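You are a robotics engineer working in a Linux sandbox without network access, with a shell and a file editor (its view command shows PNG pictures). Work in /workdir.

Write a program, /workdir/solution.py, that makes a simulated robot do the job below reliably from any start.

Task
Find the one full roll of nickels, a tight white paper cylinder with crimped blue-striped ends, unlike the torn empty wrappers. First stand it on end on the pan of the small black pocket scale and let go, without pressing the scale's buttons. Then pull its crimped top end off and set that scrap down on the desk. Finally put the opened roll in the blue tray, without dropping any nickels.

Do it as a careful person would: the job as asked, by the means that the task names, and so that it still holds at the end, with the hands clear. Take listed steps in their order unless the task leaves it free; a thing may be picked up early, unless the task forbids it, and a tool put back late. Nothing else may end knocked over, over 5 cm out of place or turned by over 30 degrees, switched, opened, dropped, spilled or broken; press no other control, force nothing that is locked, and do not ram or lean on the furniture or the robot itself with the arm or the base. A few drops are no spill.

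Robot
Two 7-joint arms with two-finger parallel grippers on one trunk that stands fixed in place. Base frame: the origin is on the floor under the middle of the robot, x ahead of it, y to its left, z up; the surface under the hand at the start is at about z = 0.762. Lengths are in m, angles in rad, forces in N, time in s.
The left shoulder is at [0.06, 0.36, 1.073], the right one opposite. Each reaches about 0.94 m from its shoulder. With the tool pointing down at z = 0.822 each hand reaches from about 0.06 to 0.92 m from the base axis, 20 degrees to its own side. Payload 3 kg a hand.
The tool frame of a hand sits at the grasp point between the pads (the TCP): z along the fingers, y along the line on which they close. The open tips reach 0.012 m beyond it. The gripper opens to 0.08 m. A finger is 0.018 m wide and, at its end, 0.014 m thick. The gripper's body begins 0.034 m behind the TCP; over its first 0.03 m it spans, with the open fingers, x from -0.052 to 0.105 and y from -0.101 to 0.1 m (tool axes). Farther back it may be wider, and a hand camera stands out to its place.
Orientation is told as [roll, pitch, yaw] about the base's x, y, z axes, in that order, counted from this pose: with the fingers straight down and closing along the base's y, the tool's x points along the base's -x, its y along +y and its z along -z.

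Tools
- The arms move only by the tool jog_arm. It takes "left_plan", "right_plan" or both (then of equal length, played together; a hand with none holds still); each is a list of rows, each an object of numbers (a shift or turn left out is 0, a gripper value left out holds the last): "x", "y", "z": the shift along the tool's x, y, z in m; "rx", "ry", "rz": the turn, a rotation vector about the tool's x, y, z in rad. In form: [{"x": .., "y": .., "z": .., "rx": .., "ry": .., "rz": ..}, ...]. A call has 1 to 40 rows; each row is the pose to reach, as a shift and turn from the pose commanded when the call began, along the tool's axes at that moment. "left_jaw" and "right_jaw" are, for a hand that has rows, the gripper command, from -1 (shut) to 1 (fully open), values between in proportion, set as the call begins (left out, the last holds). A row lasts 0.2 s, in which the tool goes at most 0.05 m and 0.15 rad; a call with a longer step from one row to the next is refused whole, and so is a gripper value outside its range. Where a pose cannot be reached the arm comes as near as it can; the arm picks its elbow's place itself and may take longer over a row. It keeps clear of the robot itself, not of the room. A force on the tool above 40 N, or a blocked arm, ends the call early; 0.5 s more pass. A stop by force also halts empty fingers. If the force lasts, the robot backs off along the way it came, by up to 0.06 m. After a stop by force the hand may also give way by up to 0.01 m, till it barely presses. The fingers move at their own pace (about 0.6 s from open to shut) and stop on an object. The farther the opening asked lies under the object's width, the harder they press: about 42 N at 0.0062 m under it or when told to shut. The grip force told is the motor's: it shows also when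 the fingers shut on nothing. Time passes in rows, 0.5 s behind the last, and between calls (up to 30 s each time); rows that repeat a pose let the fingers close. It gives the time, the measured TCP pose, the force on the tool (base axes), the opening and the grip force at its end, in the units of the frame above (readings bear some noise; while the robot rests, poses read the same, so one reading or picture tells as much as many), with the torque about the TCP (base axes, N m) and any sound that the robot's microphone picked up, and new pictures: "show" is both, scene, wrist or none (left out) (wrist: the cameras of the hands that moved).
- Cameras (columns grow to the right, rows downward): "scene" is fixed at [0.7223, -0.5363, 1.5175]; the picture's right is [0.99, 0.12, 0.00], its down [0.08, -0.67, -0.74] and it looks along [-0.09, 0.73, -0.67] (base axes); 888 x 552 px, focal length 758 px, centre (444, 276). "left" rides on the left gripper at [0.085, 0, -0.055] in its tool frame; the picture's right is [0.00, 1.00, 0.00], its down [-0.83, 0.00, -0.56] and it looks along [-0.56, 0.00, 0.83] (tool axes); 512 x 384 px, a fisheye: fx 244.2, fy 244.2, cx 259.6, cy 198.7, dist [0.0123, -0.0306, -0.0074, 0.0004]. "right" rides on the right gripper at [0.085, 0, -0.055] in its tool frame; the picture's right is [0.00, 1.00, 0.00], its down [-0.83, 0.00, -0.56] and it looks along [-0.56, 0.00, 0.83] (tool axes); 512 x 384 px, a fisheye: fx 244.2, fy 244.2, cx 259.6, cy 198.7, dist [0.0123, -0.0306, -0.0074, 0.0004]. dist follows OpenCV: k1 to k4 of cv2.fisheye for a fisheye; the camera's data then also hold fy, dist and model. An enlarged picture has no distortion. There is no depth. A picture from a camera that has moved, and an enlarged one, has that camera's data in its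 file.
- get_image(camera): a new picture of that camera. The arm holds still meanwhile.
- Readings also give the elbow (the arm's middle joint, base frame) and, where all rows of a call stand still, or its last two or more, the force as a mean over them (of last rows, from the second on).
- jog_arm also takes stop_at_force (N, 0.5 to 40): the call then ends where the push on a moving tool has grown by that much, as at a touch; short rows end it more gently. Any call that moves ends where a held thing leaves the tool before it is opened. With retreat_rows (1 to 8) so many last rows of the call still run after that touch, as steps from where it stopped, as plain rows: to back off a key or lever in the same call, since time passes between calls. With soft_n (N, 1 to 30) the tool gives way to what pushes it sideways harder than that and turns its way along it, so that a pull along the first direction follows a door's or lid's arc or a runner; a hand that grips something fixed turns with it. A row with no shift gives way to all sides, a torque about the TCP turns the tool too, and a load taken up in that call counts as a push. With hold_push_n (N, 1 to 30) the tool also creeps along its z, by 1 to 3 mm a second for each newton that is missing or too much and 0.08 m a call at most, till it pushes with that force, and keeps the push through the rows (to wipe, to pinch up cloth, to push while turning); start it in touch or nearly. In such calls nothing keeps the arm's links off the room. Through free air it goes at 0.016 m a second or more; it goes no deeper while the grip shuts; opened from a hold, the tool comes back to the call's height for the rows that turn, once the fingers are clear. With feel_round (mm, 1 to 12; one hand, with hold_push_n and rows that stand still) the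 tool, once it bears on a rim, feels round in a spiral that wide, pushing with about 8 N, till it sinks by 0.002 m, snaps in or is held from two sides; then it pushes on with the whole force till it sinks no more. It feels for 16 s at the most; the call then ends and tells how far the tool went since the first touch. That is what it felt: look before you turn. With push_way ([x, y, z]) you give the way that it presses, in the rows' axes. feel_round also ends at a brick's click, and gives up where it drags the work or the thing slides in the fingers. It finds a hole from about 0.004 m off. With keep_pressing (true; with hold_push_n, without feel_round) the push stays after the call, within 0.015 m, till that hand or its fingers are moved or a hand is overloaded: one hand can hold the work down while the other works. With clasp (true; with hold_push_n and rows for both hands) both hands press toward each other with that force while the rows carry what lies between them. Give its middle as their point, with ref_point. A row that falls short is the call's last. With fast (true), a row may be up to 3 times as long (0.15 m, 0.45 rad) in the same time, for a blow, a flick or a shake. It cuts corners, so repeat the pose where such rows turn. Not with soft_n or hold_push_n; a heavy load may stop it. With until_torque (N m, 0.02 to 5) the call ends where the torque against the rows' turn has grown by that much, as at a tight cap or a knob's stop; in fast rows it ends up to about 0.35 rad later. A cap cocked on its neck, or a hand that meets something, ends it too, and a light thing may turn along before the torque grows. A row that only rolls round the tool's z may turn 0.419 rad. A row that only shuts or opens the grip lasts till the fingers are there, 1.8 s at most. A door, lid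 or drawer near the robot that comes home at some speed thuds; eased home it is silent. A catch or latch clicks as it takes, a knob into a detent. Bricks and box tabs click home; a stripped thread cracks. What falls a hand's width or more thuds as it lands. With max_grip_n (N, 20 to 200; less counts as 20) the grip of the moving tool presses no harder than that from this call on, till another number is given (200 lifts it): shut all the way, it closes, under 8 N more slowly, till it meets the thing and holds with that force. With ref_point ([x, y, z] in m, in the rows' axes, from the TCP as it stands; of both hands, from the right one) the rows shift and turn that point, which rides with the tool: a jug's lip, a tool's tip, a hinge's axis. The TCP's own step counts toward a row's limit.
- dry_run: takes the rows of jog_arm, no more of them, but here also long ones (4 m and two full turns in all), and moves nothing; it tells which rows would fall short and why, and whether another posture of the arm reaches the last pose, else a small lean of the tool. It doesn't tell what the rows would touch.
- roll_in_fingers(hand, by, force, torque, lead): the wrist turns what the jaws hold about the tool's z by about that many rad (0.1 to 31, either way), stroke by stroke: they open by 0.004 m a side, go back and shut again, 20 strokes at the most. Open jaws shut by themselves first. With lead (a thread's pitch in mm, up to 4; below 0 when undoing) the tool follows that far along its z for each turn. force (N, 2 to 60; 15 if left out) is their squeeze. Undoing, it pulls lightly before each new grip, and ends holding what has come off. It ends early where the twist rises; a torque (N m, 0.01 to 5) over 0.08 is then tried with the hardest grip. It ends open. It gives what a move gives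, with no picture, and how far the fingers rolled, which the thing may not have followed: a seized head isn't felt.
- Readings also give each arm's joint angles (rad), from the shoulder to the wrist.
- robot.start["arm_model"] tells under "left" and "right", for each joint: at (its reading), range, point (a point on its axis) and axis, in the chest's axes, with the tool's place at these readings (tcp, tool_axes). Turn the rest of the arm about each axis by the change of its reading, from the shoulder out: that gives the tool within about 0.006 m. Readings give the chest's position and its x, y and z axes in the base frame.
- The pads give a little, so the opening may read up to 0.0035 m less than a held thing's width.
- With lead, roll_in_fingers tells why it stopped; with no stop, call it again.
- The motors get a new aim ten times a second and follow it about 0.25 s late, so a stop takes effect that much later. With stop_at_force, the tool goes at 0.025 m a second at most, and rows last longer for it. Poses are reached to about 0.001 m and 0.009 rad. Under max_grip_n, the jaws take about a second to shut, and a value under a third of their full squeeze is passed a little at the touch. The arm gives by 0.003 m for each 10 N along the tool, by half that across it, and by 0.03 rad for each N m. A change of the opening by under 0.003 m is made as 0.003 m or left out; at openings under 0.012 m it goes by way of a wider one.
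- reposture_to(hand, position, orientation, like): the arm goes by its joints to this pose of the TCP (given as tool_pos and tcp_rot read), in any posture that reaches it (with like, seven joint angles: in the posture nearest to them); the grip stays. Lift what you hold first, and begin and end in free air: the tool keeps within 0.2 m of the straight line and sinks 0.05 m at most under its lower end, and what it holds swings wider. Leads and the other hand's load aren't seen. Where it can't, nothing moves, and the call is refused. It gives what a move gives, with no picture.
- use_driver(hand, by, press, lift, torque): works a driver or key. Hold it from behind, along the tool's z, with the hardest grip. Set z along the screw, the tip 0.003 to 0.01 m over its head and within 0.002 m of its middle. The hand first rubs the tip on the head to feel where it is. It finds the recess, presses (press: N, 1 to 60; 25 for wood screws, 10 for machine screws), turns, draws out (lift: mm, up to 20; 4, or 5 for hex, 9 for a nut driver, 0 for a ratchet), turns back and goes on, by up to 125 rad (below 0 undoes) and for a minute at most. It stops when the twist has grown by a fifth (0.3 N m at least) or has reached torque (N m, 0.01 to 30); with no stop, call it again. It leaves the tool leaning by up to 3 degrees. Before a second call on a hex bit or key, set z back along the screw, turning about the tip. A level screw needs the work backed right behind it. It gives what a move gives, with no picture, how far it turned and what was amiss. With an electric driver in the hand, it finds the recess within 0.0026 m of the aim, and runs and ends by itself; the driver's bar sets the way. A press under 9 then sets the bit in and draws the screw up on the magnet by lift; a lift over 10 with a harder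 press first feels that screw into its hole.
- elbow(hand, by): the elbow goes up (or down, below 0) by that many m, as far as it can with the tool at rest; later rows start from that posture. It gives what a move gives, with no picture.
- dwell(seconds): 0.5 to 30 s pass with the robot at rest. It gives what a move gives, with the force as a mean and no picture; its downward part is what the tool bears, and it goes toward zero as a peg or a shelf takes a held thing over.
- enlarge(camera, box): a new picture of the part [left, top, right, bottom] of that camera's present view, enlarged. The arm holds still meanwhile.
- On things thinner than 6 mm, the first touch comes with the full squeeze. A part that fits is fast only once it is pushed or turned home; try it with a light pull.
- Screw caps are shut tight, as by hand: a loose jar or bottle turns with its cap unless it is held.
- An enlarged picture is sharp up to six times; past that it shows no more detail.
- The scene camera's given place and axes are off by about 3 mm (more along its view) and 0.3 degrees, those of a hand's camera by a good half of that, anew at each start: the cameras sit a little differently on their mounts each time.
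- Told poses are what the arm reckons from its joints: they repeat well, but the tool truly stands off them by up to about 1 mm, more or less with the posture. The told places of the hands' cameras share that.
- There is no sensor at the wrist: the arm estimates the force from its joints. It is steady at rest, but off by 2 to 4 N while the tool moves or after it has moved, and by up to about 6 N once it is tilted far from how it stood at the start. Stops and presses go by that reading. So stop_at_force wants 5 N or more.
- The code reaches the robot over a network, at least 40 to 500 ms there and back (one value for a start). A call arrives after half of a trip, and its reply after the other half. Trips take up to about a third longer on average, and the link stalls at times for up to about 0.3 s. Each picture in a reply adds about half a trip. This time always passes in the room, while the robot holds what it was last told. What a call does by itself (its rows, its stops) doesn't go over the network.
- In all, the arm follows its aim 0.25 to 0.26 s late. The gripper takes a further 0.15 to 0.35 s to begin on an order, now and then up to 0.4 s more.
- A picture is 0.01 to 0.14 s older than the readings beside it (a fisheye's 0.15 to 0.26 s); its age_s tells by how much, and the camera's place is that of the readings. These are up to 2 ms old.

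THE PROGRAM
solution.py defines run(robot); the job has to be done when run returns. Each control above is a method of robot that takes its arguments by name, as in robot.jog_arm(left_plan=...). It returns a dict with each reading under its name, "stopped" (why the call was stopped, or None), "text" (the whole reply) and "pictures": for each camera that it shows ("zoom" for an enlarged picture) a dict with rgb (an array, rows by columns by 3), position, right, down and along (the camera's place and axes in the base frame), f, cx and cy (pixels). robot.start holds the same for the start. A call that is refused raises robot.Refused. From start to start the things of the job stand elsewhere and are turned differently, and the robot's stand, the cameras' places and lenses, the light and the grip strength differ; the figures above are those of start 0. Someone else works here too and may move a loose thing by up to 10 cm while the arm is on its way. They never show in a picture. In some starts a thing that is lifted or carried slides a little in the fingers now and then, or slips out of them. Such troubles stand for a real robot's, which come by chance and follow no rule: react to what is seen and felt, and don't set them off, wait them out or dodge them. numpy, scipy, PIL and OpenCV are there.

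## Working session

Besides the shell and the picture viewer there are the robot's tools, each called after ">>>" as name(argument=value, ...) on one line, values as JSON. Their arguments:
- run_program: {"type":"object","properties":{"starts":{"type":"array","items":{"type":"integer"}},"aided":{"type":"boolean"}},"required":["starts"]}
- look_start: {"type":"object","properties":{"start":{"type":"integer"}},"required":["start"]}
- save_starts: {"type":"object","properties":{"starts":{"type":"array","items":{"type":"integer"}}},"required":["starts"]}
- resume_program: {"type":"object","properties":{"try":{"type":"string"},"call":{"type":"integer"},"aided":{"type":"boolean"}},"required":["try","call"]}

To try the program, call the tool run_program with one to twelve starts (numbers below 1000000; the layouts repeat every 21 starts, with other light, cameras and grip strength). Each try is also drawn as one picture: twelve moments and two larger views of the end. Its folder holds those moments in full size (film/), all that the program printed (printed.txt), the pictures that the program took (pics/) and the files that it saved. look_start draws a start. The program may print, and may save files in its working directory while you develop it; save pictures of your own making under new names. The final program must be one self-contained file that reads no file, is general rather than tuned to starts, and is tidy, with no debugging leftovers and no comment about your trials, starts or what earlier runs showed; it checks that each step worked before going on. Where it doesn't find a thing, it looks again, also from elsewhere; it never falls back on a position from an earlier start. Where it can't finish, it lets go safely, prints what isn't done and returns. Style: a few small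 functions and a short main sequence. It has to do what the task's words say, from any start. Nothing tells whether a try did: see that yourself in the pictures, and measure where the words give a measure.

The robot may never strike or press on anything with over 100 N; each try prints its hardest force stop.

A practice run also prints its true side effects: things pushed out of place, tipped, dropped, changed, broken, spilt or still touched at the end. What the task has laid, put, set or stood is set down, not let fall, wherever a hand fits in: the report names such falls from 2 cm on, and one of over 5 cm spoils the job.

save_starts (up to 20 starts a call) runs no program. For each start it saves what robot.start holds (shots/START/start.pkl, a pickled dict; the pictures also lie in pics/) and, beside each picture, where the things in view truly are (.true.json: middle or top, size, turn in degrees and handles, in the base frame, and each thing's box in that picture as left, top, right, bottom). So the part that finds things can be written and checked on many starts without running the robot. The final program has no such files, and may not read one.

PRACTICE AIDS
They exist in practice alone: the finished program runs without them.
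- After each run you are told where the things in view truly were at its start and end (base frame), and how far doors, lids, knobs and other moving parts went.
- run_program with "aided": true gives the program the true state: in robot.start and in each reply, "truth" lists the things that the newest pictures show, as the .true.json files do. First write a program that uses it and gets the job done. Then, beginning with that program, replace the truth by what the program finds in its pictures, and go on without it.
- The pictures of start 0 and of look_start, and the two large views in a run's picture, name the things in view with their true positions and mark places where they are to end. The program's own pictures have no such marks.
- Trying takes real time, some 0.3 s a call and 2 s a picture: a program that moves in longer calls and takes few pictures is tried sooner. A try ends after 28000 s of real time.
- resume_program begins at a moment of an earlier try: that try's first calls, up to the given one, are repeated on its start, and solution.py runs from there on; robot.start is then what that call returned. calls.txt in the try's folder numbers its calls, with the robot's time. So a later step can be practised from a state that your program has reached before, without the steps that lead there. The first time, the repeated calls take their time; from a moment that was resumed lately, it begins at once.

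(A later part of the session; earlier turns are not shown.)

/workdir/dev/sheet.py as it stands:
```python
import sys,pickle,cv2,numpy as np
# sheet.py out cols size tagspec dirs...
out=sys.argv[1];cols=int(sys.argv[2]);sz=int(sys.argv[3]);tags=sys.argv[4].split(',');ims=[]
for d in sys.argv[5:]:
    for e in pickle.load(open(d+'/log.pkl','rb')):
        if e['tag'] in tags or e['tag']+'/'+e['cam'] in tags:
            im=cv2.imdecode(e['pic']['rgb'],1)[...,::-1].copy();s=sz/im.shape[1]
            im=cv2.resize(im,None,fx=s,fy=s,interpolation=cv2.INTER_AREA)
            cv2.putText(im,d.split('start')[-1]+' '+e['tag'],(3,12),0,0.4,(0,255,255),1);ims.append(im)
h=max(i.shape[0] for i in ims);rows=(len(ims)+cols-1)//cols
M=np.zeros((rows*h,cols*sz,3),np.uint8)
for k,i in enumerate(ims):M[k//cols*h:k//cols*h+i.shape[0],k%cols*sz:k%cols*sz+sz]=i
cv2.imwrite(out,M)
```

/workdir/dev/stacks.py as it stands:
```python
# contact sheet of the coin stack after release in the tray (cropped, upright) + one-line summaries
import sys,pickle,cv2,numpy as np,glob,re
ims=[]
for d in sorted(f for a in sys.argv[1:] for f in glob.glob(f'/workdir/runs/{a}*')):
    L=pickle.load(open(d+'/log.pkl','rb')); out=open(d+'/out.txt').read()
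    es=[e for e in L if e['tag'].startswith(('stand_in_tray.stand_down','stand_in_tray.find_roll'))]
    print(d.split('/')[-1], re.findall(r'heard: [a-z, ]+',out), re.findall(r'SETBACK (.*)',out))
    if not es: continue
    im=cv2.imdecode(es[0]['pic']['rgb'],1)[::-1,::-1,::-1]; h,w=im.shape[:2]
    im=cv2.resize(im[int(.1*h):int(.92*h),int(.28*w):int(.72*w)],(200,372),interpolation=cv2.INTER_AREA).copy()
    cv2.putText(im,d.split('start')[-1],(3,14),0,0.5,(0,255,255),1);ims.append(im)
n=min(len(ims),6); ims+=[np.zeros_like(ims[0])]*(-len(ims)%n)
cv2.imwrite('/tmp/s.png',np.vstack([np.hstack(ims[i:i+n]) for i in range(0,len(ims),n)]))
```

>>> run_program(starts=[21001,21009,21014,21020,21006,21017])

```text
start 21001: the program ran to its end; ended at 114 s after 70 calls; force stops 0; side effects: none; picture: runs/027_start21001/film.png
truly, at the start (base frame, m): nickel roll middle [0.873, -0.107, 0.803], turned -90.0 degrees; scale pan top [0.75, 0.12, 0.78], turned -90.0 degrees; coin tray middle [0.541, -0.167, 0.776], turned 3.0 degrees; focus ring middle [0.788, 0.29, 0.896], turned to 0.0 degrees (shut 0.0, open 180.0); coin microscope middle [0.8, 0.29, 0.896], turned -90.0 degrees; scale power button middle [0.678, 0.148, 0.775], slid to -0.0 (shut 0.0, open 0.002); microscope power button middle [0.742, 0.235, 0.777], slid to -0.0 (shut 0.0, open 0.002); scale tare button middle [0.678, 0.092, 0.775], slid to -0.0 (shut 0.0, open 0.002); nickel middle [0.65, -0.36, 0.763], turned -80.0 degrees; nickel middle [0.648, -0.301, 0.763], turned -90.0 degrees; scale pan middle [0.75, 0.12, 0.779], slid to 0.0 (shut 0.0, open 0.003); pocket scale middle [0.73, 0.12, 0.767], turned -90.0 degrees; nickel middle [0.602, 0.419, 0.773], turned -70.0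 degrees; coin case lid middle [0.569, 0.435, 0.785], turned to -0.0 degrees (shut 0.0, open 105.0); small loupe lens middle [0.713, -0.378, 0.771], turned to -0.0 degrees (shut 0.0, open -170.0); folding loupe middle [0.72, -0.369, 0.771], turned -90.0 degrees
truly, at the end (base frame, m): nickel roll middle [0.54, -0.156, 0.807], turned -18.0 degrees; scale pan top [0.75, 0.12, 0.78], turned -90.0 degrees; coin tray middle [0.541, -0.167, 0.776], turned 3.0 degrees; nickel middle [0.649, -0.213, 0.763], turned -5.0 degrees; nickel middle [0.648, -0.186, 0.763], turned -12.0 degrees; nickel middle [0.65, -0.237, 0.763], turned -10.0 degrees; nickel middle [0.646, -0.16, 0.763], turned -20.0 degrees; nickel middle [0.644, -0.136, 0.763], turned -15.0 degrees; nickel middle [0.648, -0.301, 0.763], turned -90.0 degrees; nickel middle [0.65, -0.36, 0.763], turned -80.0 degrees; scale tare button middle [0.678, 0.092, 0.775], slid to -0.0 (shut 0.0, open 0.002); large loupe lens middle [0.734, -0.337, 0.771], turned to -145.0 degrees (shut 0.0, open -170.0); folding loupe middle [0.72, -0.369, 0.771], turned -90.0 degrees; small loupe lens middle [0.713, -0.378, 0.771], turned to -0.0 degrees (shut 0.0, open -170.0); scale power button middle [0.678, 0.148, 0.775], slid to -0.0 (shut 0.0, open 0.002); crimped wrapper end middle [0.501, 0.202, 0.767], turned -18.0 degrees
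truly, parts that move: focus ring turns from 0 (shut) to 180 (open) degrees: 0 at the start, 0 to 0 on the way, 0 at the end; scale power button slides from 0 (shut) to 2 (open) mm: -0 at the start, -0 to -0 on the way, -0 at the end; microscope power button slides from 0 (shut) to 2 (open) mm: -0 at the start, -0 to -0 on the way, -0 at the end; scale tare button slides from 0 (shut) to 2 (open) mm: -0 at the start, -0 to -0 on the way, -0 at the end; scale pan slides from 0 (shut) to 3 (open) mm: 0 at the start, 0 to 2.7 on the way, 0 at the end; coin case lid turns from 0 (shut) to 105 (open) degrees: -0 at the start, -0 to -0 on the way, -0 at the end; small loupe lens turns from 0 (shut) to -170 (open) degrees: -0 at the start, -0 to -0 on the way, -0 at the end; large loupe lens turns from 0 (shut) to -170 (open) degrees: -145 at the start, -145 to -145 on the way, -145 at the end
Done.

start 21009: the program ran to its end; ended at 115 s after 70 calls; force stops 0; side effects: none; picture: runs/027_start21009/film.png
truly, at the start (base frame, m): nickel roll middle [0.873, -0.057, 0.803], turned -90.0 degrees; scale pan top [0.75, 0.17, 0.78], turned -90.0 degrees; coin tray middle [0.553, -0.051, 0.776], turned -17.0 degrees; focus ring middle [0.788, 0.34, 0.896], turned to 0.0 degrees (shut 0.0, open 180.0); coin microscope middle [0.8, 0.34, 0.896], turned -90.0 degrees; scale power button middle [0.678, 0.198, 0.775], slid to -0.0 (shut 0.0, open 0.002); microscope power button middle [0.742, 0.285, 0.777], slid to -0.0 (shut 0.0, open 0.002); scale tare button middle [0.678, 0.142, 0.775], slid to -0.0 (shut 0.0, open 0.002); scale pan middle [0.75, 0.17, 0.779], slid to 0.0 (shut 0.0, open 0.003); pocket scale middle [0.73, 0.17, 0.767],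 turned -90.0 degrees; nickel middle [0.602, 0.469, 0.773], turned -70.0 degrees; coin case lid middle [0.569, 0.485, 0.785], turned to -0.0 degrees (shut 0.0, open 105.0); coin case middle [0.57, 0.485, 0.77], turned -90.0 degrees; nickel middle [0.602, 0.501, 0.773], turned -80.0 degrees; nickel middle [0.602, 0.533, 0.773], turned -90.0 degrees; nickel middle [0.648, -0.251, 0.763], turned -90.0 degrees
truly, at the end (base frame, m): nickel roll middle [0.551, -0.04, 0.807], turned -23.0 degrees; scale pan top [0.75, 0.17, 0.78], turned -90.0 degrees; coin tray middle [0.553, -0.051, 0.776], turned -17.0 degrees; nickel middle [0.644, -0.086, 0.763], turned -15.0 degrees; nickel middle [0.646, -0.11, 0.763], turned -20.0 degrees; nickel middle [0.648, -0.136, 0.763], turned -12.0 degrees; nickel middle [0.649, -0.163, 0.763], turned -5.0 degrees; nickel middle [0.651, -0.187, 0.763], turned -10.0 degrees; crimped wrapper end middle [0.5, 0.206, 0.767], turned -22.0 degrees; nickel middle [0.648, -0.251, 0.763], turned -90.0 degrees; scale tare button middle [0.678, 0.142, 0.775], slid to -0.0 (shut 0.0, open 0.002); scale power button middle [0.678, 0.198, 0.775], slid to -0.0 (shut 0.0, open 0.002); nickel middle [0.65, -0.31, 0.763], turned -80.0 degrees; pocket scale middle [0.73, 0.17, 0.767], turned -90.0 degrees; scale pan middle [0.75, 0.17, 0.779], slid to 0.0 (shut 0.0, open 0.003); large loupe lens middle [0.734, -0.287, 0.771], turned to -145.0 degrees (shut 0.0, open -170.0)
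truly, parts that move: focus ring turns from 0 (shut) to 180 (open) degrees: 0 at the start, 0 to 0 on the way, 0 at the end; scale power button slides from 0 (shut) to 2 (open) mm: -0 at the start, -0 to -0 on the way, -0 at the end; microscope power button slides from 0 (shut) to 2 (open) mm: -0 at the start, -0 to -0 on the way, -0 at the end; scale tare button slides from 0 (shut) to 2 (open) mm: -0 at the start, -0 to -0 on the way, -0 at the end; scale pan slides from 0 (shut) to 3 (open) mm: 0 at the start, 0 to 2.9 on the way, 0 at the end; coin case lid turns from 0 (shut) to 105 (open) degrees: -0 at the start, -0 to -0 on the way, -0 at the end; large loupe lens turns from 0 (shut) to -170 (open) degrees: -145 at the start, -145 to -145 on the way, -145 at the end
Done.

start 21014: the program ran to its end; ended at 94 s after 70 calls; force stops 0; side effects: none; picture: runs/027_start21014/film.png
truly, at the start (base frame, m): nickel roll middle [0.873, -0.057, 0.803], turned -90.0 degrees; scale pan top [0.75, 0.17, 0.78], turned -90.0 degrees; coin tray middle [0.548, -0.049, 0.776], turned -16.0 degrees; nickel middle [0.648, -0.251, 0.763], turned -90.0 degrees; nickel middle [0.65, -0.31, 0.763], turned -80.0 degrees; nickel middle [0.651, -0.187, 0.763], turned -10.0 degrees; nickel middle [0.649, -0.163, 0.763], turned -5.0 degrees; nickel middle [0.648, -0.136, 0.763], turned -12.0 degrees; nickel middle [0.65, -0.377, 0.763], turned -100.0 degrees; nickel middle [0.646, -0.11, 0.763], turned -20.0 degrees; small loupe lens middle [0.713, -0.328, 0.771], turned to -0.0 degrees (shut 0.0, open -170.0); nickel middle [0.649, -0.4, 0.763], turned -75.0 degrees; folding loupe middle [0.72, -0.319, 0.771], turned -90.0 degrees; focus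 ring middle [0.788, 0.34, 0.896], turned to 0.0 degrees (shut 0.0, open 180.0); large loupe lens middle [0.734, -0.287, 0.771], turned to -145.0 degrees (shut 0.0, open -170.0); nickel middle [0.644, -0.086, 0.763], turned -15.0 degrees
truly, at the end (base frame, m): nickel roll middle [0.543, -0.042, 0.807], turned -21.0 degrees; scale pan top [0.75, 0.17, 0.78], turned -90.0 degrees; coin tray middle [0.548, -0.049, 0.776], turned -16.0 degrees; nickel middle [0.644, -0.086, 0.763], turned -15.0 degrees; nickel middle [0.646, -0.11, 0.763], turned -20.0 degrees; nickel middle [0.648, -0.136, 0.763], turned -12.0 degrees; nickel middle [0.649, -0.163, 0.763], turned -5.0 degrees; nickel middle [0.651, -0.187, 0.763], turned -10.0 degrees; crimped wrapper end middle [0.5, 0.204, 0.767], turned -21.0 degrees; nickel middle [0.648, -0.251, 0.763], turned -90.0 degrees; scale tare button middle [0.678, 0.142, 0.775], slid to -0.0 (shut 0.0, open 0.002); scale power button middle [0.678, 0.198, 0.775], slid to -0.0 (shut 0.0, open 0.002); nickel middle [0.65, -0.31, 0.763], turned -80.0 degrees; pocket scale middle [0.73, 0.17, 0.767], turned -90.0 degrees; scale pan middle [0.75, 0.17, 0.779], slid to 0.0 (shut 0.0, open 0.003); large loupe lens middle [0.734, -0.287, 0.771], turned to -145.0 degrees (shut 0.0, open -170.0)
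truly, parts that move: small loupe lens turns from 0 (shut) to -170 (open) degrees: -0 at the start, -0 to -0 on the way, -0 at the end; focus ring turns from 0 (shut) to 180 (open) degrees: 0 at the start, 0 to 0 on the way, 0 at the end; large loupe lens turns from 0 (shut) to -170 (open) degrees: -145 at the start, -145 to -145 on the way, -145 at the end; coin case lid turns from 0 (shut) to 105 (open) degrees: -0 at the start, -0 to -0 on the way, -0 at the end; scale power button slides from 0 (shut) to 2 (open) mm: -0 at the start, -0 to -0 on the way, -0 at the end; scale pan slides from 0 (shut) to 3 (open) mm: 0 at the start, 0 to 2.9 on the way, 0 at the end; scale tare button slides from 0 (shut) to 2 (open) mm: -0 at the start, -0 to -0 on the way, -0 at the end; microscope power button slides from 0 (shut) to 2 (open) mm: -0 at the start, -0 to -0 on the way, -0 at the end
Done.

start 21020: the program ran to its end; ended at 141 s after 77 calls; force stops 0; side effects: none; picture: runs/027_start21020/film.png
truly, at the start (base frame, m): nickel roll middle [0.873, -0.007, 0.803], turned -90.0 degrees; scale pan top [0.75, 0.22, 0.78], turned -90.0 degrees; coin tray middle [0.55, 0.029, 0.776], turned 180.0 degrees; nickel middle [0.648, -0.201, 0.763], turned -90.0 degrees; nickel middle [0.651, -0.137, 0.763], turned -10.0 degrees; large loupe lens middle [0.734, -0.237, 0.771], turned to -145.0 degrees (shut 0.0, open -170.0); nickel middle [0.65, -0.26, 0.763], turned -80.0 degrees; nickel middle [0.649, -0.113, 0.763], turned -5.0 degrees; folding loupe middle [0.72, -0.269, 0.771], turned -90.0 degrees; small loupe lens middle [0.713, -0.278, 0.771], turned to -0.0 degrees (shut 0.0, open -170.0); nickel middle [0.648, -0.086, 0.763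], turned -12.0 degrees; nickel middle [0.646, -0.06, 0.763], turned -20.0 degrees; nickel middle [0.65, -0.327, 0.763], turned -100.0 degrees; nickel middle [0.644, -0.036, 0.763], turned -15.0 degrees; nickel middle [0.649, -0.35, 0.763], turned -75.0 degrees; nickel middle [0.649, -0.373, 0.763], turned -85.0 degrees
truly, at the end (base frame, m): nickel roll middle [0.551, 0.04, 0.807], turned -26.0 degrees; scale pan top [0.75, 0.22, 0.78], turned -90.0 degrees; coin tray middle [0.55, 0.029, 0.776], turned 180.0 degrees; nickel middle [0.644, -0.036, 0.763], turned -15.0 degrees; nickel middle [0.646, -0.06, 0.763], turned -20.0 degrees; nickel middle [0.648, -0.086, 0.763], turned -12.0 degrees; nickel middle [0.649, -0.113, 0.763], turned -5.0 degrees; nickel middle [0.651, -0.137, 0.763], turned -10.0 degrees; nickel middle [0.648, -0.201, 0.763], turned -90.0 degrees; crimped wrapper end middle [0.5, 0.205, 0.767], turned -28.0 degrees; scale tare button middle [0.678, 0.192, 0.775], slid to -0.0 (shut 0.0, open 0.002); nickel middle [0.65, -0.26, 0.763], turned -80.0 degrees; scale power button middle [0.678, 0.248, 0.775], slid to -0.0 (shut 0.0, open 0.002); large loupe lens middle [0.734, -0.237, 0.771], turned to -145.0 degrees (shut 0.0, open -170.0); pocket scale middle [0.73, 0.22, 0.767], turned -90.0 degrees; focus ring middle [0.788, 0.39, 0.896], turned to 0.0 degrees (shut 0.0, open 180.0)
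truly, parts that move: large loupe lens turns from 0 (shut) to -170 (open) degrees: -145 at the start, -145 to -145 on the way, -145 at the end; small loupe lens turns from 0 (shut) to -170 (open) degrees: -0 at the start, -0 to -0 on the way, -0 at the end; scale power button slides from 0 (shut) to 2 (open) mm: -0 at the start, -0 to -0 on the way, -0 at the end; focus ring turns from 0 (shut) to 180 (open) degrees: 0 at the start, 0 to 0 on the way, 0 at the end; scale tare button slides from 0 (shut) to 2 (open) mm: -0 at the start, -0 to -0 on the way, -0 at the end; coin case lid turns from 0 (shut) to 105 (open) degrees: -0 at the start, -0 to -0 on the way, -0 at the end; scale pan slides from 0 (shut) to 3 (open) mm: 0 at the start, 0 to 2.9 on the way, 0 at the end; microscope power button slides from 0 (shut) to 2 (open) mm: -0 at the start, -0 to -0 on the way, -0 at the end
Done.

start 21006: the program ran to its end; ended at 102 s after 71 calls; force stops 0; side effects: none; picture: runs/027_start21006/film.png
truly, at the start (base frame, m): nickel roll middle [0.873, -0.057, 0.803], turned -90.0 degrees; scale pan top [0.75, 0.17, 0.78], turned -90.0 degrees; coin tray middle [0.584, -0.014, 0.777], turned 174.0 degrees; nickel middle [0.648, -0.251, 0.763], turned -90.0 degrees; nickel middle [0.651, -0.187, 0.763], turned -10.0 degrees; nickel middle [0.649, -0.163, 0.763], turned -5.0 degrees; nickel middle [0.648, -0.136, 0.763], turned -12.0 degrees; nickel middle [0.65, -0.31, 0.763], turned -80.0 degrees; nickel middle [0.646, -0.11, 0.763], turned -20.0 degrees; nickel middle [0.644, -0.086, 0.763], turned -15.0 degrees; nickel middle [0.65, -0.377, 0.763], turned -100.0 degrees; scale power button middle [0.678, 0.198, 0.775], slid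 to -0.0 (shut 0.0, open 0.002); scale tare button middle [0.678, 0.142, 0.775], slid to -0.0 (shut 0.0, open 0.002); nickel middle [0.649, -0.4, 0.763], turned -75.0 degrees; small loupe lens middle [0.713, -0.328, 0.771], turned to -0.0 degrees (shut 0.0, open -170.0); folding loupe middle [0.72, -0.319, 0.771], turned -90.0 degrees
truly, at the end (base frame, m): nickel roll middle [0.581, -0.003, 0.807], turned -22.0 degrees; scale pan top [0.75, 0.17, 0.78], turned -90.0 degrees; coin tray middle [0.584, -0.014, 0.777], turned 174.0 degrees; nickel middle [0.644, -0.086, 0.763], turned -15.0 degrees; nickel middle [0.646, -0.11, 0.763], turned -20.0 degrees; nickel middle [0.648, -0.136, 0.763], turned -12.0 degrees; nickel middle [0.649, -0.163, 0.763], turned -5.0 degrees; nickel middle [0.651, -0.187, 0.763], turned -10.0 degrees; scale tare button middle [0.678, 0.142, 0.775], slid to -0.0 (shut 0.0, open 0.002); crimped wrapper end middle [0.5, 0.201, 0.767], turned -22.0 degrees; scale power button middle [0.678, 0.198, 0.775], slid to -0.0 (shut 0.0, open 0.002); nickel middle [0.648, -0.251, 0.763], turned -90.0 degrees; pocket scale middle [0.73, 0.17, 0.767], turned -90.0 degrees; scale pan middle [0.75, 0.17, 0.779], slid to 0.0 (shut 0.0, open 0.003); microscope power button middle [0.742, 0.285, 0.777], slid to -0.0 (shut 0.0, open 0.002); nickel middle [0.65, -0.31, 0.763], turned -80.0 degrees
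truly, parts that move: scale power button slides from 0 (shut) to 2 (open) mm: -0 at the start, -0 to -0 on the way, -0 at the end; scale tare button slides from 0 (shut) to 2 (open) mm: -0 at the start, -0 to -0 on the way, -0 at the end; small loupe lens turns from 0 (shut) to -170 (open) degrees: -0 at the start, -0 to -0 on the way, -0 at the end; coin case lid turns from 0 (shut) to 105 (open) degrees: -0 at the start, -0 to -0 on the way, -0 at the end; focus ring turns from 0 (shut) to 180 (open) degrees: 0 at the start, 0 to 0 on the way, 0 at the end; scale pan slides from 0 (shut) to 3 (open) mm: 0 at the start, 0 to 2 on the way, 0 at the end; microscope power button slides from 0 (shut) to 2 (open) mm: -0 at the start, -0 to -0 on the way, -0 at the end; large loupe lens turns from 0 (shut) to -170 (open) degrees: -145 at the start, -145 to -145 on the way, -145 at the end
Done.

start 21017: the program ran to its end; ended at 118 s after 70 calls; force stops 0; side effects: none; picture: runs/027_start21017/film.png
truly, at the start (base frame, m): nickel roll middle [0.873, -0.057, 0.803], turned -90.0 degrees; scale pan top [0.75, 0.17, 0.78], turned -90.0 degrees; coin tray middle [0.545, -0.056, 0.776], turned -104.0 degrees; scale power button middle [0.678, 0.198, 0.775], slid to -0.0 (shut 0.0, open 0.002); scale tare button middle [0.678, 0.142, 0.775], slid to -0.0 (shut 0.0, open 0.002); nickel middle [0.648, -0.251, 0.763], turned -90.0 degrees; nickel middle [0.65, -0.31, 0.763], turned -80.0 degrees; nickel middle [0.651, -0.187, 0.763], turned -10.0 degrees; nickel middle [0.65, -0.377, 0.763], turned -100.0 degrees; small loupe lens middle [0.713, -0.328, 0.771], turned to -0.0 degrees (shut 0.0, open -170.0); folding loupe middle [0.72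, -0.319, 0.771], turned -90.0 degrees; nickel middle [0.649, -0.163, 0.763], turned -5.0 degrees; nickel middle [0.649, -0.4, 0.763], turned -75.0 degrees; large loupe lens middle [0.734, -0.287, 0.771], turned to -145.0 degrees (shut 0.0, open -170.0); nickel middle [0.648, -0.136, 0.763], turned -12.0 degrees; nickel middle [0.649, -0.423, 0.763], turned -85.0 degrees
truly, at the end (base frame, m): nickel roll middle [0.544, -0.047, 0.807], turned -25.0 degrees; scale pan top [0.75, 0.17, 0.78], turned -90.0 degrees; coin tray middle [0.545, -0.056, 0.776], turned -104.0 degrees; nickel middle [0.644, -0.086, 0.763], turned -15.0 degrees; nickel middle [0.646, -0.11, 0.763], turned -20.0 degrees; nickel middle [0.648, -0.136, 0.763], turned -12.0 degrees; nickel middle [0.649, -0.163, 0.763], turned -5.0 degrees; nickel middle [0.651, -0.187, 0.763], turned -10.0 degrees; crimped wrapper end middle [0.501, 0.202, 0.767], turned -25.0 degrees; nickel middle [0.648, -0.251, 0.763], turned -90.0 degrees; scale tare button middle [0.678, 0.142, 0.775], slid to -0.0 (shut 0.0, open 0.002); scale power button middle [0.678, 0.198, 0.775], slid to -0.0 (shut 0.0, open 0.002); nickel middle [0.65, -0.31, 0.763], turned -80.0 degrees; pocket scale middle [0.73, 0.17, 0.767], turned -90.0 degrees; scale pan middle [0.75, 0.17, 0.779], slid to 0.0 (shut 0.0, open 0.003); large loupe lens middle [0.734, -0.287, 0.771], turned to -145.0 degrees (shut 0.0, open -170.0)
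truly, parts that move: scale power button slides from 0 (shut) to 2 (open) mm: -0 at the start, -0 to -0 on the way, -0 at the end; scale tare button slides from 0 (shut) to 2 (open) mm: -0 at the start, -0 to -0 on the way, -0 at the end; small loupe lens turns from 0 (shut) to -170 (open) degrees: -0 at the start, -0 to -0 on the way, -0 at the end; large loupe lens turns from 0 (shut) to -170 (open) degrees: -145 at the start, -145 to -145 on the way, -145 at the end; coin case lid turns from 0 (shut) to 105 (open) degrees: -0 at the start, -0 to -0 on the way, -0 at the end; focus ring turns from 0 (shut) to 180 (open) degrees: 0 at the start, 0 to 0 on the way, 0 at the end; scale pan slides from 0 (shut) to 3 (open) mm: 0 at the start, 0 to 2.7 on the way, 0 at the end; microscope power button slides from 0 (shut) to 2 (open) mm: -0 at the start, -0 to -0 on the way, -0 at the end
Done.
```

```bash
cd /workdir && python3 dev/stacks.py 027 && python3 dev/quiet.py 027 && grep "  scrap" runs/027*/out.txt; cut -c1-230 runs/027_start21020/out.txt | sed -n 1,140p
```

```text
027_start21001 ['heard: pop'] []
027_start21006 ['heard: pop'] []
027_start21009 ['heard: pop'] []
027_start21014 ['heard: pop'] []
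027_start21017 ['heard: pop'] []
027_start21020 ['heard: pop'] []
027_start21001 roll 2 tray 14 pan 5 grip 52.2 51.9 49.1 49.3 49.6 stops 828 781 816
027_start21006 roll 1 tray 10 pan 3 grip 51.4 51.0 48.7 49.7 50.6 stops 830 782 816
027_start21009 roll 4 tray 9 pan 5 grip 52.9 53.0 49.1 50.1 50.9 stops 831 782 817
027_start21014 roll 2 tray 10 pan 6 grip 50.9 50.3 50.3 50.6 49.9 stops 826 781 815
027_start21017 roll 1 tray 13 pan 7 grip 52.8 53.7 47.9 48.4 48.5 stops 828 780 813
027_start21020 roll 1 tray 10 pan 10 grip 52.5 52.9 50.1 50.5 49.9 stops 830 782 818
runs/027_start21001/out.txt:      scrap 0.46745562130177515 beside 0.0 0.0
runs/027_start21006/out.txt:      scrap 0.4437869822485207 beside 0.0 0.0
runs/027_start21009/out.txt:      scrap 0.4378698224852071 beside 0.0 0.0
runs/027_start21014/out.txt:      scrap 0.4378698224852071 beside 0.0 0.0
runs/027_start21017/out.txt:      scrap 0.4378698224852071 beside 0.0 0.0
runs/027_start21020/out.txt:      scrap 0.4437869822485207 beside 0.0 0.0
1 1.7 stand_on_scale.find.cameras left [0.4993, 0.3001, 1.0394] gap 0.08 0.0 F [-0.3, -0.8, -0.3] [0.7, 0.1, -0.3]  
2    pic stand_on_scale.find.spot_scale left []
      -> fit_flat None
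3    pic stand_on_scale.find.spot_scale scene []
      -> fit_flat [0.7507 0.2271 0.0095]
4 6.5 stand_on_scale.find.cameras right [0.5014, -0.1801, 1.0399] gap 0.08 0.0 F [-0.1, -1.4, -0.7] [-0.7, 0.5, 0.0]  
5    pic stand_on_scale.find.spot_tray right []
      -> fit_flat [ 0.5454  0.0285 -3.1489]
6 9.4 stand_on_scale.hold_roll.find_roll.find.cameras right [0.5001, -0.1796, 1.04] gap 0.08 0.1 F [0.1, -1.2, -0.8] [-0.4, -0.5, 0.0]  
7    pic stand_on_scale.hold_roll.find_roll.find.spot_roll right []
8    pic stand_on_scale.hold_roll.find_roll.find.spot_roll right []
      -> fit_roll [ 0.872  -0.0063  0.803   0.0629 -0.0421  0.9971]
9 15.0 stand_on_scale.hold_roll.reach_round right [0.7906, -0.0432, 0.9156] gap 0.0601 0.0 F [-0.4, -0.8, -0.7] [0.1, 1.5, -0.6]  
10    pic stand_on_scale.hold_roll.reach_round right []
      -> fit_roll [ 0.8712 -0.0063  0.8028  0.0769 -0.0369  0.9964]
11 17.4 stand_on_scale.hold_roll.reach_round right [0.8314, -0.0246, 0.863] gap 0.0601 0.1 F [-1.3, -0.7, -0.3] [0.5, 0.1, 0.0]  
12    pic stand_on_scale.hold_roll.reach_round right []
      -> fit_roll [ 0.8705 -0.0064  0.8034  0.0703 -0.0396  0.9967]
13 20.4 stand_on_scale.hold_roll.reach_round right [0.8657, -0.0102, 0.8169] gap 0.0601 0.0 F [0.4, -0.7, -0.6] [0.5, -0.4, -1.4]  
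14    pic stand_on_scale.hold_roll.reach_round right []
      -> fit_roll [ 0.8705 -0.0062  0.8036  0.0908 -0.0285  0.9955]
15 24.3 stand_on_scale.hold_roll.jaws right [0.8657, -0.0094, 0.8168] gap 0.0231 37.2 F [0.4, -0.7, -0.5] [1.6, -0.6, 0.3]  
16 25.9 stand_on_scale.hold_roll right [0.8657, -0.0092, 0.8514] gap 0.0231 36.8 F [0.4, -0.8, -0.5] [0.5, -0.1, -4.6]  
17    pic stand_on_scale.hold_roll.check_grip right []
      -> fit_roll [ 0.8701 -0.0058  0.8384  0.0846  0.0319  0.9959]
18 30.8 stand_on_scale.hover right [0.7456, 0.223, 0.8629] gap 0.0231 36.3 F [-0.5, -2.1, -0.2] [1.1, 0.5, -2.9]  
19    pic stand_on_scale.hover.check_grip right []
      -> fit_roll [0.7495 0.2281 0.8497 0.0289 0.0192 0.9994]
20    pic stand_on_scale.hover.scale_again.find.spot_scale right []
      -> fit_flat [ 0.7472  0.2184 -0.0061]
21 34.5 stand_on_scale.stand_down.touch_down right [0.7419, 0.2137, 0.8371] gap 0.0231 36.8 F [-0.5, -1.9, -0.5] [1.3, 0.9, -1.3]  
22 37.8 stand_on_scale.stand_down.touch_down right [0.7429, 0.2144, 0.83] gap 0.0231 35.8 F [-0.5, -1.8, -0.4] [0.3, 1.4, 1.5] stopped in row 12 (right hand): the force on the tool changed by as much as was asked; the commanded po
23 40.4 stand_on_scale.stand_down.release.jaws right [0.7429, 0.2143, 0.83] gap 0.0561 0.0 F [-0.6, -1.8, -0.4] [0.3, 1.3, 0.5]  
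24 42.4 stand_on_scale.stand_down.release right [0.7108, 0.1879, 0.8743] gap 0.0561 0.0 F [-0.9, -0.8, -0.6] [1.2, -0.1, 0.1]  
25 44.2 stand_on_scale.stand_down.release right [0.7119, 0.1882, 0.9333] gap 0.0561 0.1 F [-0.9, -0.7, -0.6] [1.3, 0.9, -0.6]  
26    pic stand_on_scale.find_roll.find.spot_roll right []
      -> fit_roll [ 0.7457  0.2191  0.8181  0.0046 -0.0097  0.9999]
27    pic stand_on_scale.scale_again.find.spot_scale right []
      -> fit_flat [ 0.7457  0.2171 -0.0028]
28    pic pull_end_off.hold_roll.find_roll.find.spot_roll right []
      -> fit_roll [ 0.7456  0.219   0.8183  0.0031 -0.0099  0.9999]
29 48.6 pull_end_off.hold_roll.reach_round right [0.6647, 0.1517, 0.9129] gap 0.0601 0.1 F [-1.0, -1.1, -0.7] [1.0, -0.1, -1.7]  
30    pic pull_end_off.hold_roll.reach_round right []
      -> fit_roll [0.7472 0.2198 0.8173 0.0142 0.0085 0.9999]
31 51.1 pull_end_off.hold_roll.reach_round right [0.7071, 0.1867, 0.8662] gap 0.0601 0.1 F [-0.4, -0.8, -0.5] [2.8, -0.4, 0.7]  
32    pic pull_end_off.hold_roll.reach_round right []
      -> fit_roll [0.7469 0.2195 0.8181 0.0202 0.0175 0.9996]
33 54.1 pull_end_off.hold_roll.reach_round right [0.7414, 0.2154, 0.8282] gap 0.0601 0.1 F [-0.5, -0.3, -0.2] [1.2, -0.5, 0.5]  
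34    pic pull_end_off.hold_roll.reach_round right []
      -> fit_roll [0.7459 0.219  0.8181 0.0086 0.0135 0.9999]
35 57.6 pull_end_off.hold_roll.jaws right [0.7414, 0.2155, 0.8284] gap 0.0231 38.5 F [-0.6, -0.4, -0.2] [0.9, -0.2, 0.7]  
36 59.5 pull_end_off.hold_roll right [0.7418, 0.2151, 0.863] gap 0.0231 39.4 F [-0.8, -0.3, -0.1] [1.1, 1.2, -2.7]  
37    pic pull_end_off.hold_roll.check_grip right []
      -> fit_roll [0.7454 0.2203 0.8526 0.003  0.0188 0.9998]
38 65.0 pull_end_off.hover right [0.5455, 0.0222, 1.0315] gap 0.0231 38.9 F [-0.3, -1.1, -0.8] [2.6, -0.2, -2.0]  
39    pic pull_end_off.hover.check_grip right []
      -> fit_roll [0.5442 0.0293 1.0207 0.008  0.0118 0.9999]
40 70.5 pull_end_off.hover.tray_again left [0.5455, 0.1686, 1.1517] gap 0.08 0.0 F [-0.5, 0.6, -0.8] [1.1, -0.6, -1.1]  
41    pic pull_end_off.hover.tray_again.find.spot_tray left []
      -> fit_flat [ 0.5481  0.0318 -0.0167]
42 73.3 pull_end_off.measure_grip left [0.5448, 0.0992, 1.0913] gap 0.0481 0.1 F [-0.7, -1.3, 1.4] [1.4, -0.5, -1.0]  
43    pic pull_end_off.measure_grip left []
      -> fit_roll [ 0.5449  0.028   1.0215 -0.0066 -0.0115  0.9999]
44    pic pull_end_off.measure_grip right []
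      -> fit_roll [ 0.5443  0.0299  1.0207 -0.0066 -0.0115  0.9999]
45 76.8 pull_end_off.pinch_and_pull left [0.5455, 0.0619, 1.0663] gap 0.0481 0.1 F [-1.2, -0.2, -0.2] [1.4, -1.3, -0.6]  
46 79.2 pull_end_off.pinch_and_pull left [0.5453, 0.0317, 1.0657] gap 0.0481 0.0 F [-1.8, -0.7, -0.2] [1.5, -1.2, -0.3]  
47 81.8 pull_end_off.pinch_and_pull.jaws left [0.5454, 0.0319, 1.0658] gap 0.0221 38.7 F [-1.6, -0.7, -0.2] [1.5, -1.2, -0.2]  
48 85.2 pull_end_off.pinch_and_pull left [0.5453, 0.0318, 1.0773] gap 0.0221 39.0 F [-1.8, -0.4, 0.9] [2.1, -2.3, -1.3]  ['heard: pop']
49 86.8 pull_end_off.pinch_and_pull left [0.5458, 0.0319, 0.9411] gap 0.0221 39.1 F [-0.9, -0.7, 1.1] [2.0, -0.8, -1.7]  
50 89.2 pull_end_off left [0.5452, 0.0687, 0.9749] gap 0.0221 39.2 F [-0.5, -0.2, -0.5] [1.9, -0.7, -1.8]  
51 94.2 set_scrap_down.find.cameras left [0.5001, 0.3003, 1.0405] gap 0.0221 38.9 F [0.3, -1.1, -0.5] [2.1, 0.3, -2.2]  
52    pic set_scrap_down.find.spot_bare_desk left []
      -> spot_bare_desk [0.5   0.2   0.762]
53 99.5 set_scrap_down left [0.4997, 0.2, 0.8822] gap 0.0221 39.1 F [-1.0, 0.5, 0.7] [2.9, 0.1, -1.9]  
54 101.3 set_scrap_down left [0.5004, 0.2, 0.8014] gap 0.0221 39.0 F [-0.6, 0.0, 0.1] [2.7, -1.3, -2.1]  
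55 102.7 set_scrap_down.touch_down left [0.4992, 0.2004, 0.7887] gap 0.0221 39.1 F [-0.1, 0.0, 0.8] [2.6, -1.4, -2.0]  
56 105.5 set_scrap_down.touch_down left [0.5001, 0.2005, 0.7821] gap 0.0221 39.0 F [-1.3, -0.2, 1.2] [2.4, -1.2, -2.0] stopped in row 9 (left hand): the force on the tool changed by as much as was asked; the commanded pose now lie
57 108.1 set_scrap_down.release.jaws left [0.5002, 0.2005, 0.7821] gap 0.0561 0.1 F [-1.3, -0.2, 0.8] [2.5, -1.2, -1.9]  
58 110.1 set_scrap_down.release left [0.4998, 0.23, 0.8339] gap 0.0561 0.1 F [-0.7, -1.0, 0.1] [3.6, -1.7, -2.1]  
59 111.9 set_scrap_down.release left [0.5001, 0.2303, 0.8938] gap 0.0561 0.0 F [-0.3, -2.3, -0.7] [4.0, -1.9, -2.2]  
60    pic set_scrap_down left []
      scrap 0.4437869822485207 beside 0.0 0.0
61 114.0 stand_in_tray.hover right [0.5479, 0.0251, 0.8523] gap 0.0229 38.9 F [-1.3, -1.2, 0.3] [2.9, -0.7, -0.4]  
62    pic stand_in_tray.hover.check_grip right []
      -> fit_roll [ 0.5469  0.0294  0.842  -0.0065 -0.0696  0.9976]
63 116.7 stand_in_tray.hover.tray_again left [0.5479, 0.1715, 0.9726] gap 0.0561 0.1 F [-1.4, -0.1, 0.6] [3.3, -0.9, -0.5]  
64    pic stand_in_tray.hover.tray_again.find.spot_tray left []
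      -> fit_flat None
65 122.2 stand_in_tray.hover.tray_again.find.cameras left [0.5, 0.3004, 1.0402] gap 0.0561 0.2 F [0.1, -0.9, -0.8] [3.5, -0.8, -1.8]  
66    pic stand_in_tray.hover.tray_again.find.spot_tray left []
      -> fit_flat None
67    pic stand_in_tray.hover.tray_again.find.spot_tray scene []
      -> fit_flat [ 0.551   0.039  -0.0001]
68 125.9 stand_in_tray.stand_down.touch_down right [0.5509, 0.0325, 0.8237] gap 0.0229 39.1 F [0.4, -1.0, -0.3] [2.5, -1.0, -0.9]  
69 128.9 stand_in_tray.stand_down.touch_down right [0.5511, 0.033, 0.8183] gap 0.0229 39.1 F [0.4, -1.0, -0.2] [2.0, -0.6, 1.4] stopped in row 10 (right hand): the force on the tool changed by as much as was asked; the commanded p
70 131.5 stand_in_tray.stand_down.release.jaws right [0.5511, 0.033, 0.8183] gap 0.0559 0.0 F [0.3, -1.0, -0.2] [1.8, -0.4, 1.2]  
71 133.7 stand_in_tray.stand_down.release right [0.5508, -0.0126, 0.8576] gap 0.0559 0.0 F [0.0, -0.5, -0.3] [2.9, -1.1, -0.7]  
72 135.7 stand_in_tray.stand_down.release right [0.5513, -0.0125, 0.9174] gap 0.0559 0.0 F [-0.2, -1.2, -0.7] [2.8, -2.0, -1.9]  
73    pic stand_in_tray.find_roll.find.spot_roll right []
      -> fit_roll [ 0.55    0.039   0.8074 -0.0086  0.0083  0.9999]
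74    pic stand_in_tray.tray_again.find.spot_tray left []
      -> fit_flat None
75 138.9 stand_in_tray.tray_again.find.cameras left [0.4999, 0.3001, 1.04] gap 0.0561 0.1 F [-0.1, -1.0, -0.7] [2.6, -1.6, -1.6]  
76    pic stand_in_tray.tray_again.find.spot_tray left []
      -> fit_flat None
77    pic stand_in_tray.tray_again.find.spot_tray scene []
      -> fit_flat [0.5516 0.0383 0.0061]
```

View /tmp/s.png

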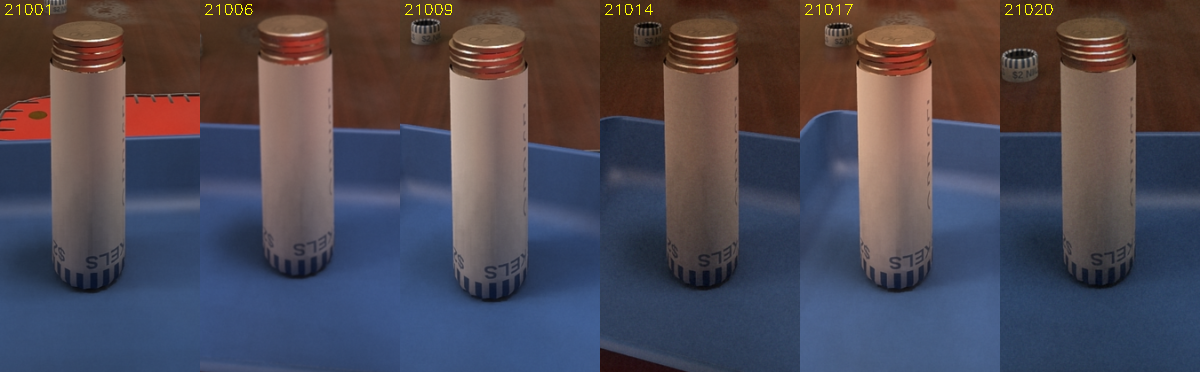

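```bash
cd /workdir && python3 dev/sheet.py /tmp/s2.png 3 512 stand_on_scale.find.spot_scale:left,pull_end_off.hover.tray_again.find.spot_tray:left,stand_in_tray.hover.tray_again.find.spot_tray:left,stand_in_tray.tray_again.find.spot_tray:left runs/027_start21020; grep -c "fit_flat None" runs/02[5-7]*/out.txt;  grep -c "fit_roll None" runs/02[5-7]*/out.txt | tr '\n' ' '
```

```text
runs/025_start18/out.txt:0
runs/025_start19/out.txt:0
runs/025_start20/out.txt:0
runs/025_start21/out.txt:0
runs/025_start22/out.txt:0
runs/025_start23/out.txt:0
runs/026_start10373/out.txt:0
runs/026_start1040/out.txt:0
runs/026_start2077/out.txt:0
runs/026_start3114/out.txt:0
runs/026_start4151/out.txt:0
runs/026_start5188/out.txt:0
runs/026_start6225/out.txt:0
runs/026_start7262/out.txt:0
runs/026_start8299/out.txt:0
runs/026_start9336/out.txt:0
runs/027_start21001/out.txt:0
runs/027_start21006/out.txt:0
runs/027_start21009/out.txt:0
runs/027_start21014/out.txt:0
runs/027_start21017/out.txt:0
runs/027_start21020/out.txt:5
runs/025_start18/out.txt:2 runs/025_start19/out.txt:0 runs/025_start20/out.txt:0 runs/025_start21/out.txt:0 runs/025_start22/out.txt:0 runs/025_start23/out.txt:0 runs/026_start10373/out.txt:5 runs/026_start1040/out.txt:0 runs/026_start2077/out.txt:0 runs/026_start3114/out.txt:0 runs/026_start4151/out.txt:9 runs/026_start5188/out.txt:6 runs/026_start6225/out.txt:6 runs/026_start7262/out.txt:0 runs/026_start8299/out.txt:0 runs/026_start9336/out.txt:0 runs/027_start21001/out.txt:0 runs/027_start21006/out.txt:1 runs/027_start21009/out.txt:0 runs/027_start21014/out.txt:0 runs/027_start21017/out.txt:0 runs/027_start21020/out.txt:0 
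```

View /tmp/s2.png

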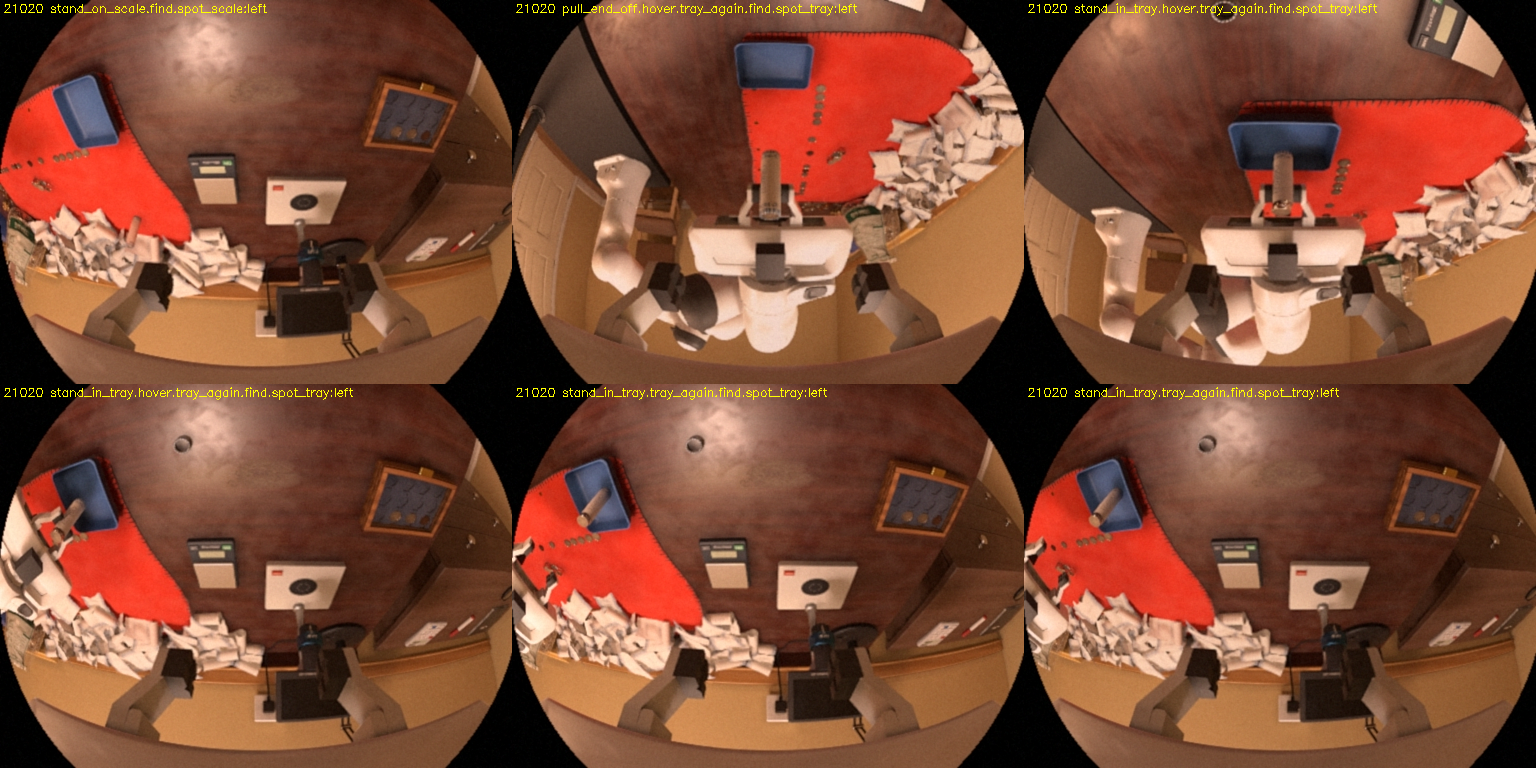

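```bash
cd /workdir && cat dev/data.py | head -60; ls shots | wc -l; ls shots/0 shots/0/pics
```

```text
import pickle,glob,cv2,numpy as np
np.set_printoptions(precision=1,suppress=True,linewidth=220)
def entries(pattern):
    for d in sorted(glob.glob(pattern)):
        try:L=pickle.load(open(d+'/log.pkl','rb'))
        except FileNotFoundError:continue
        T={}
        for e in L:
            p=dict(e['pic']);p['rgb']=cv2.imdecode(p['rgb'],1)
            for k in('position','right','down','along'):p[k]=np.array(p[k],float)
            T=dict(T);T.update({t['name']:t for t in e['truth'] or []})
            yield dict(e,pic=p,T=T,run=d.split('/')[-1])
OLD=['runs/009_*','runs/010_*']
def old():
    for p in OLD:yield from entries(p)
40
shots/0:
pics
start.pkl

shots/0/pics:
000_left.json
000_left.png
000_left.true.json
000_right.json
000_right.png
000_right.true.json
000_scene.json
000_scene.png
000_scene.true.json
```

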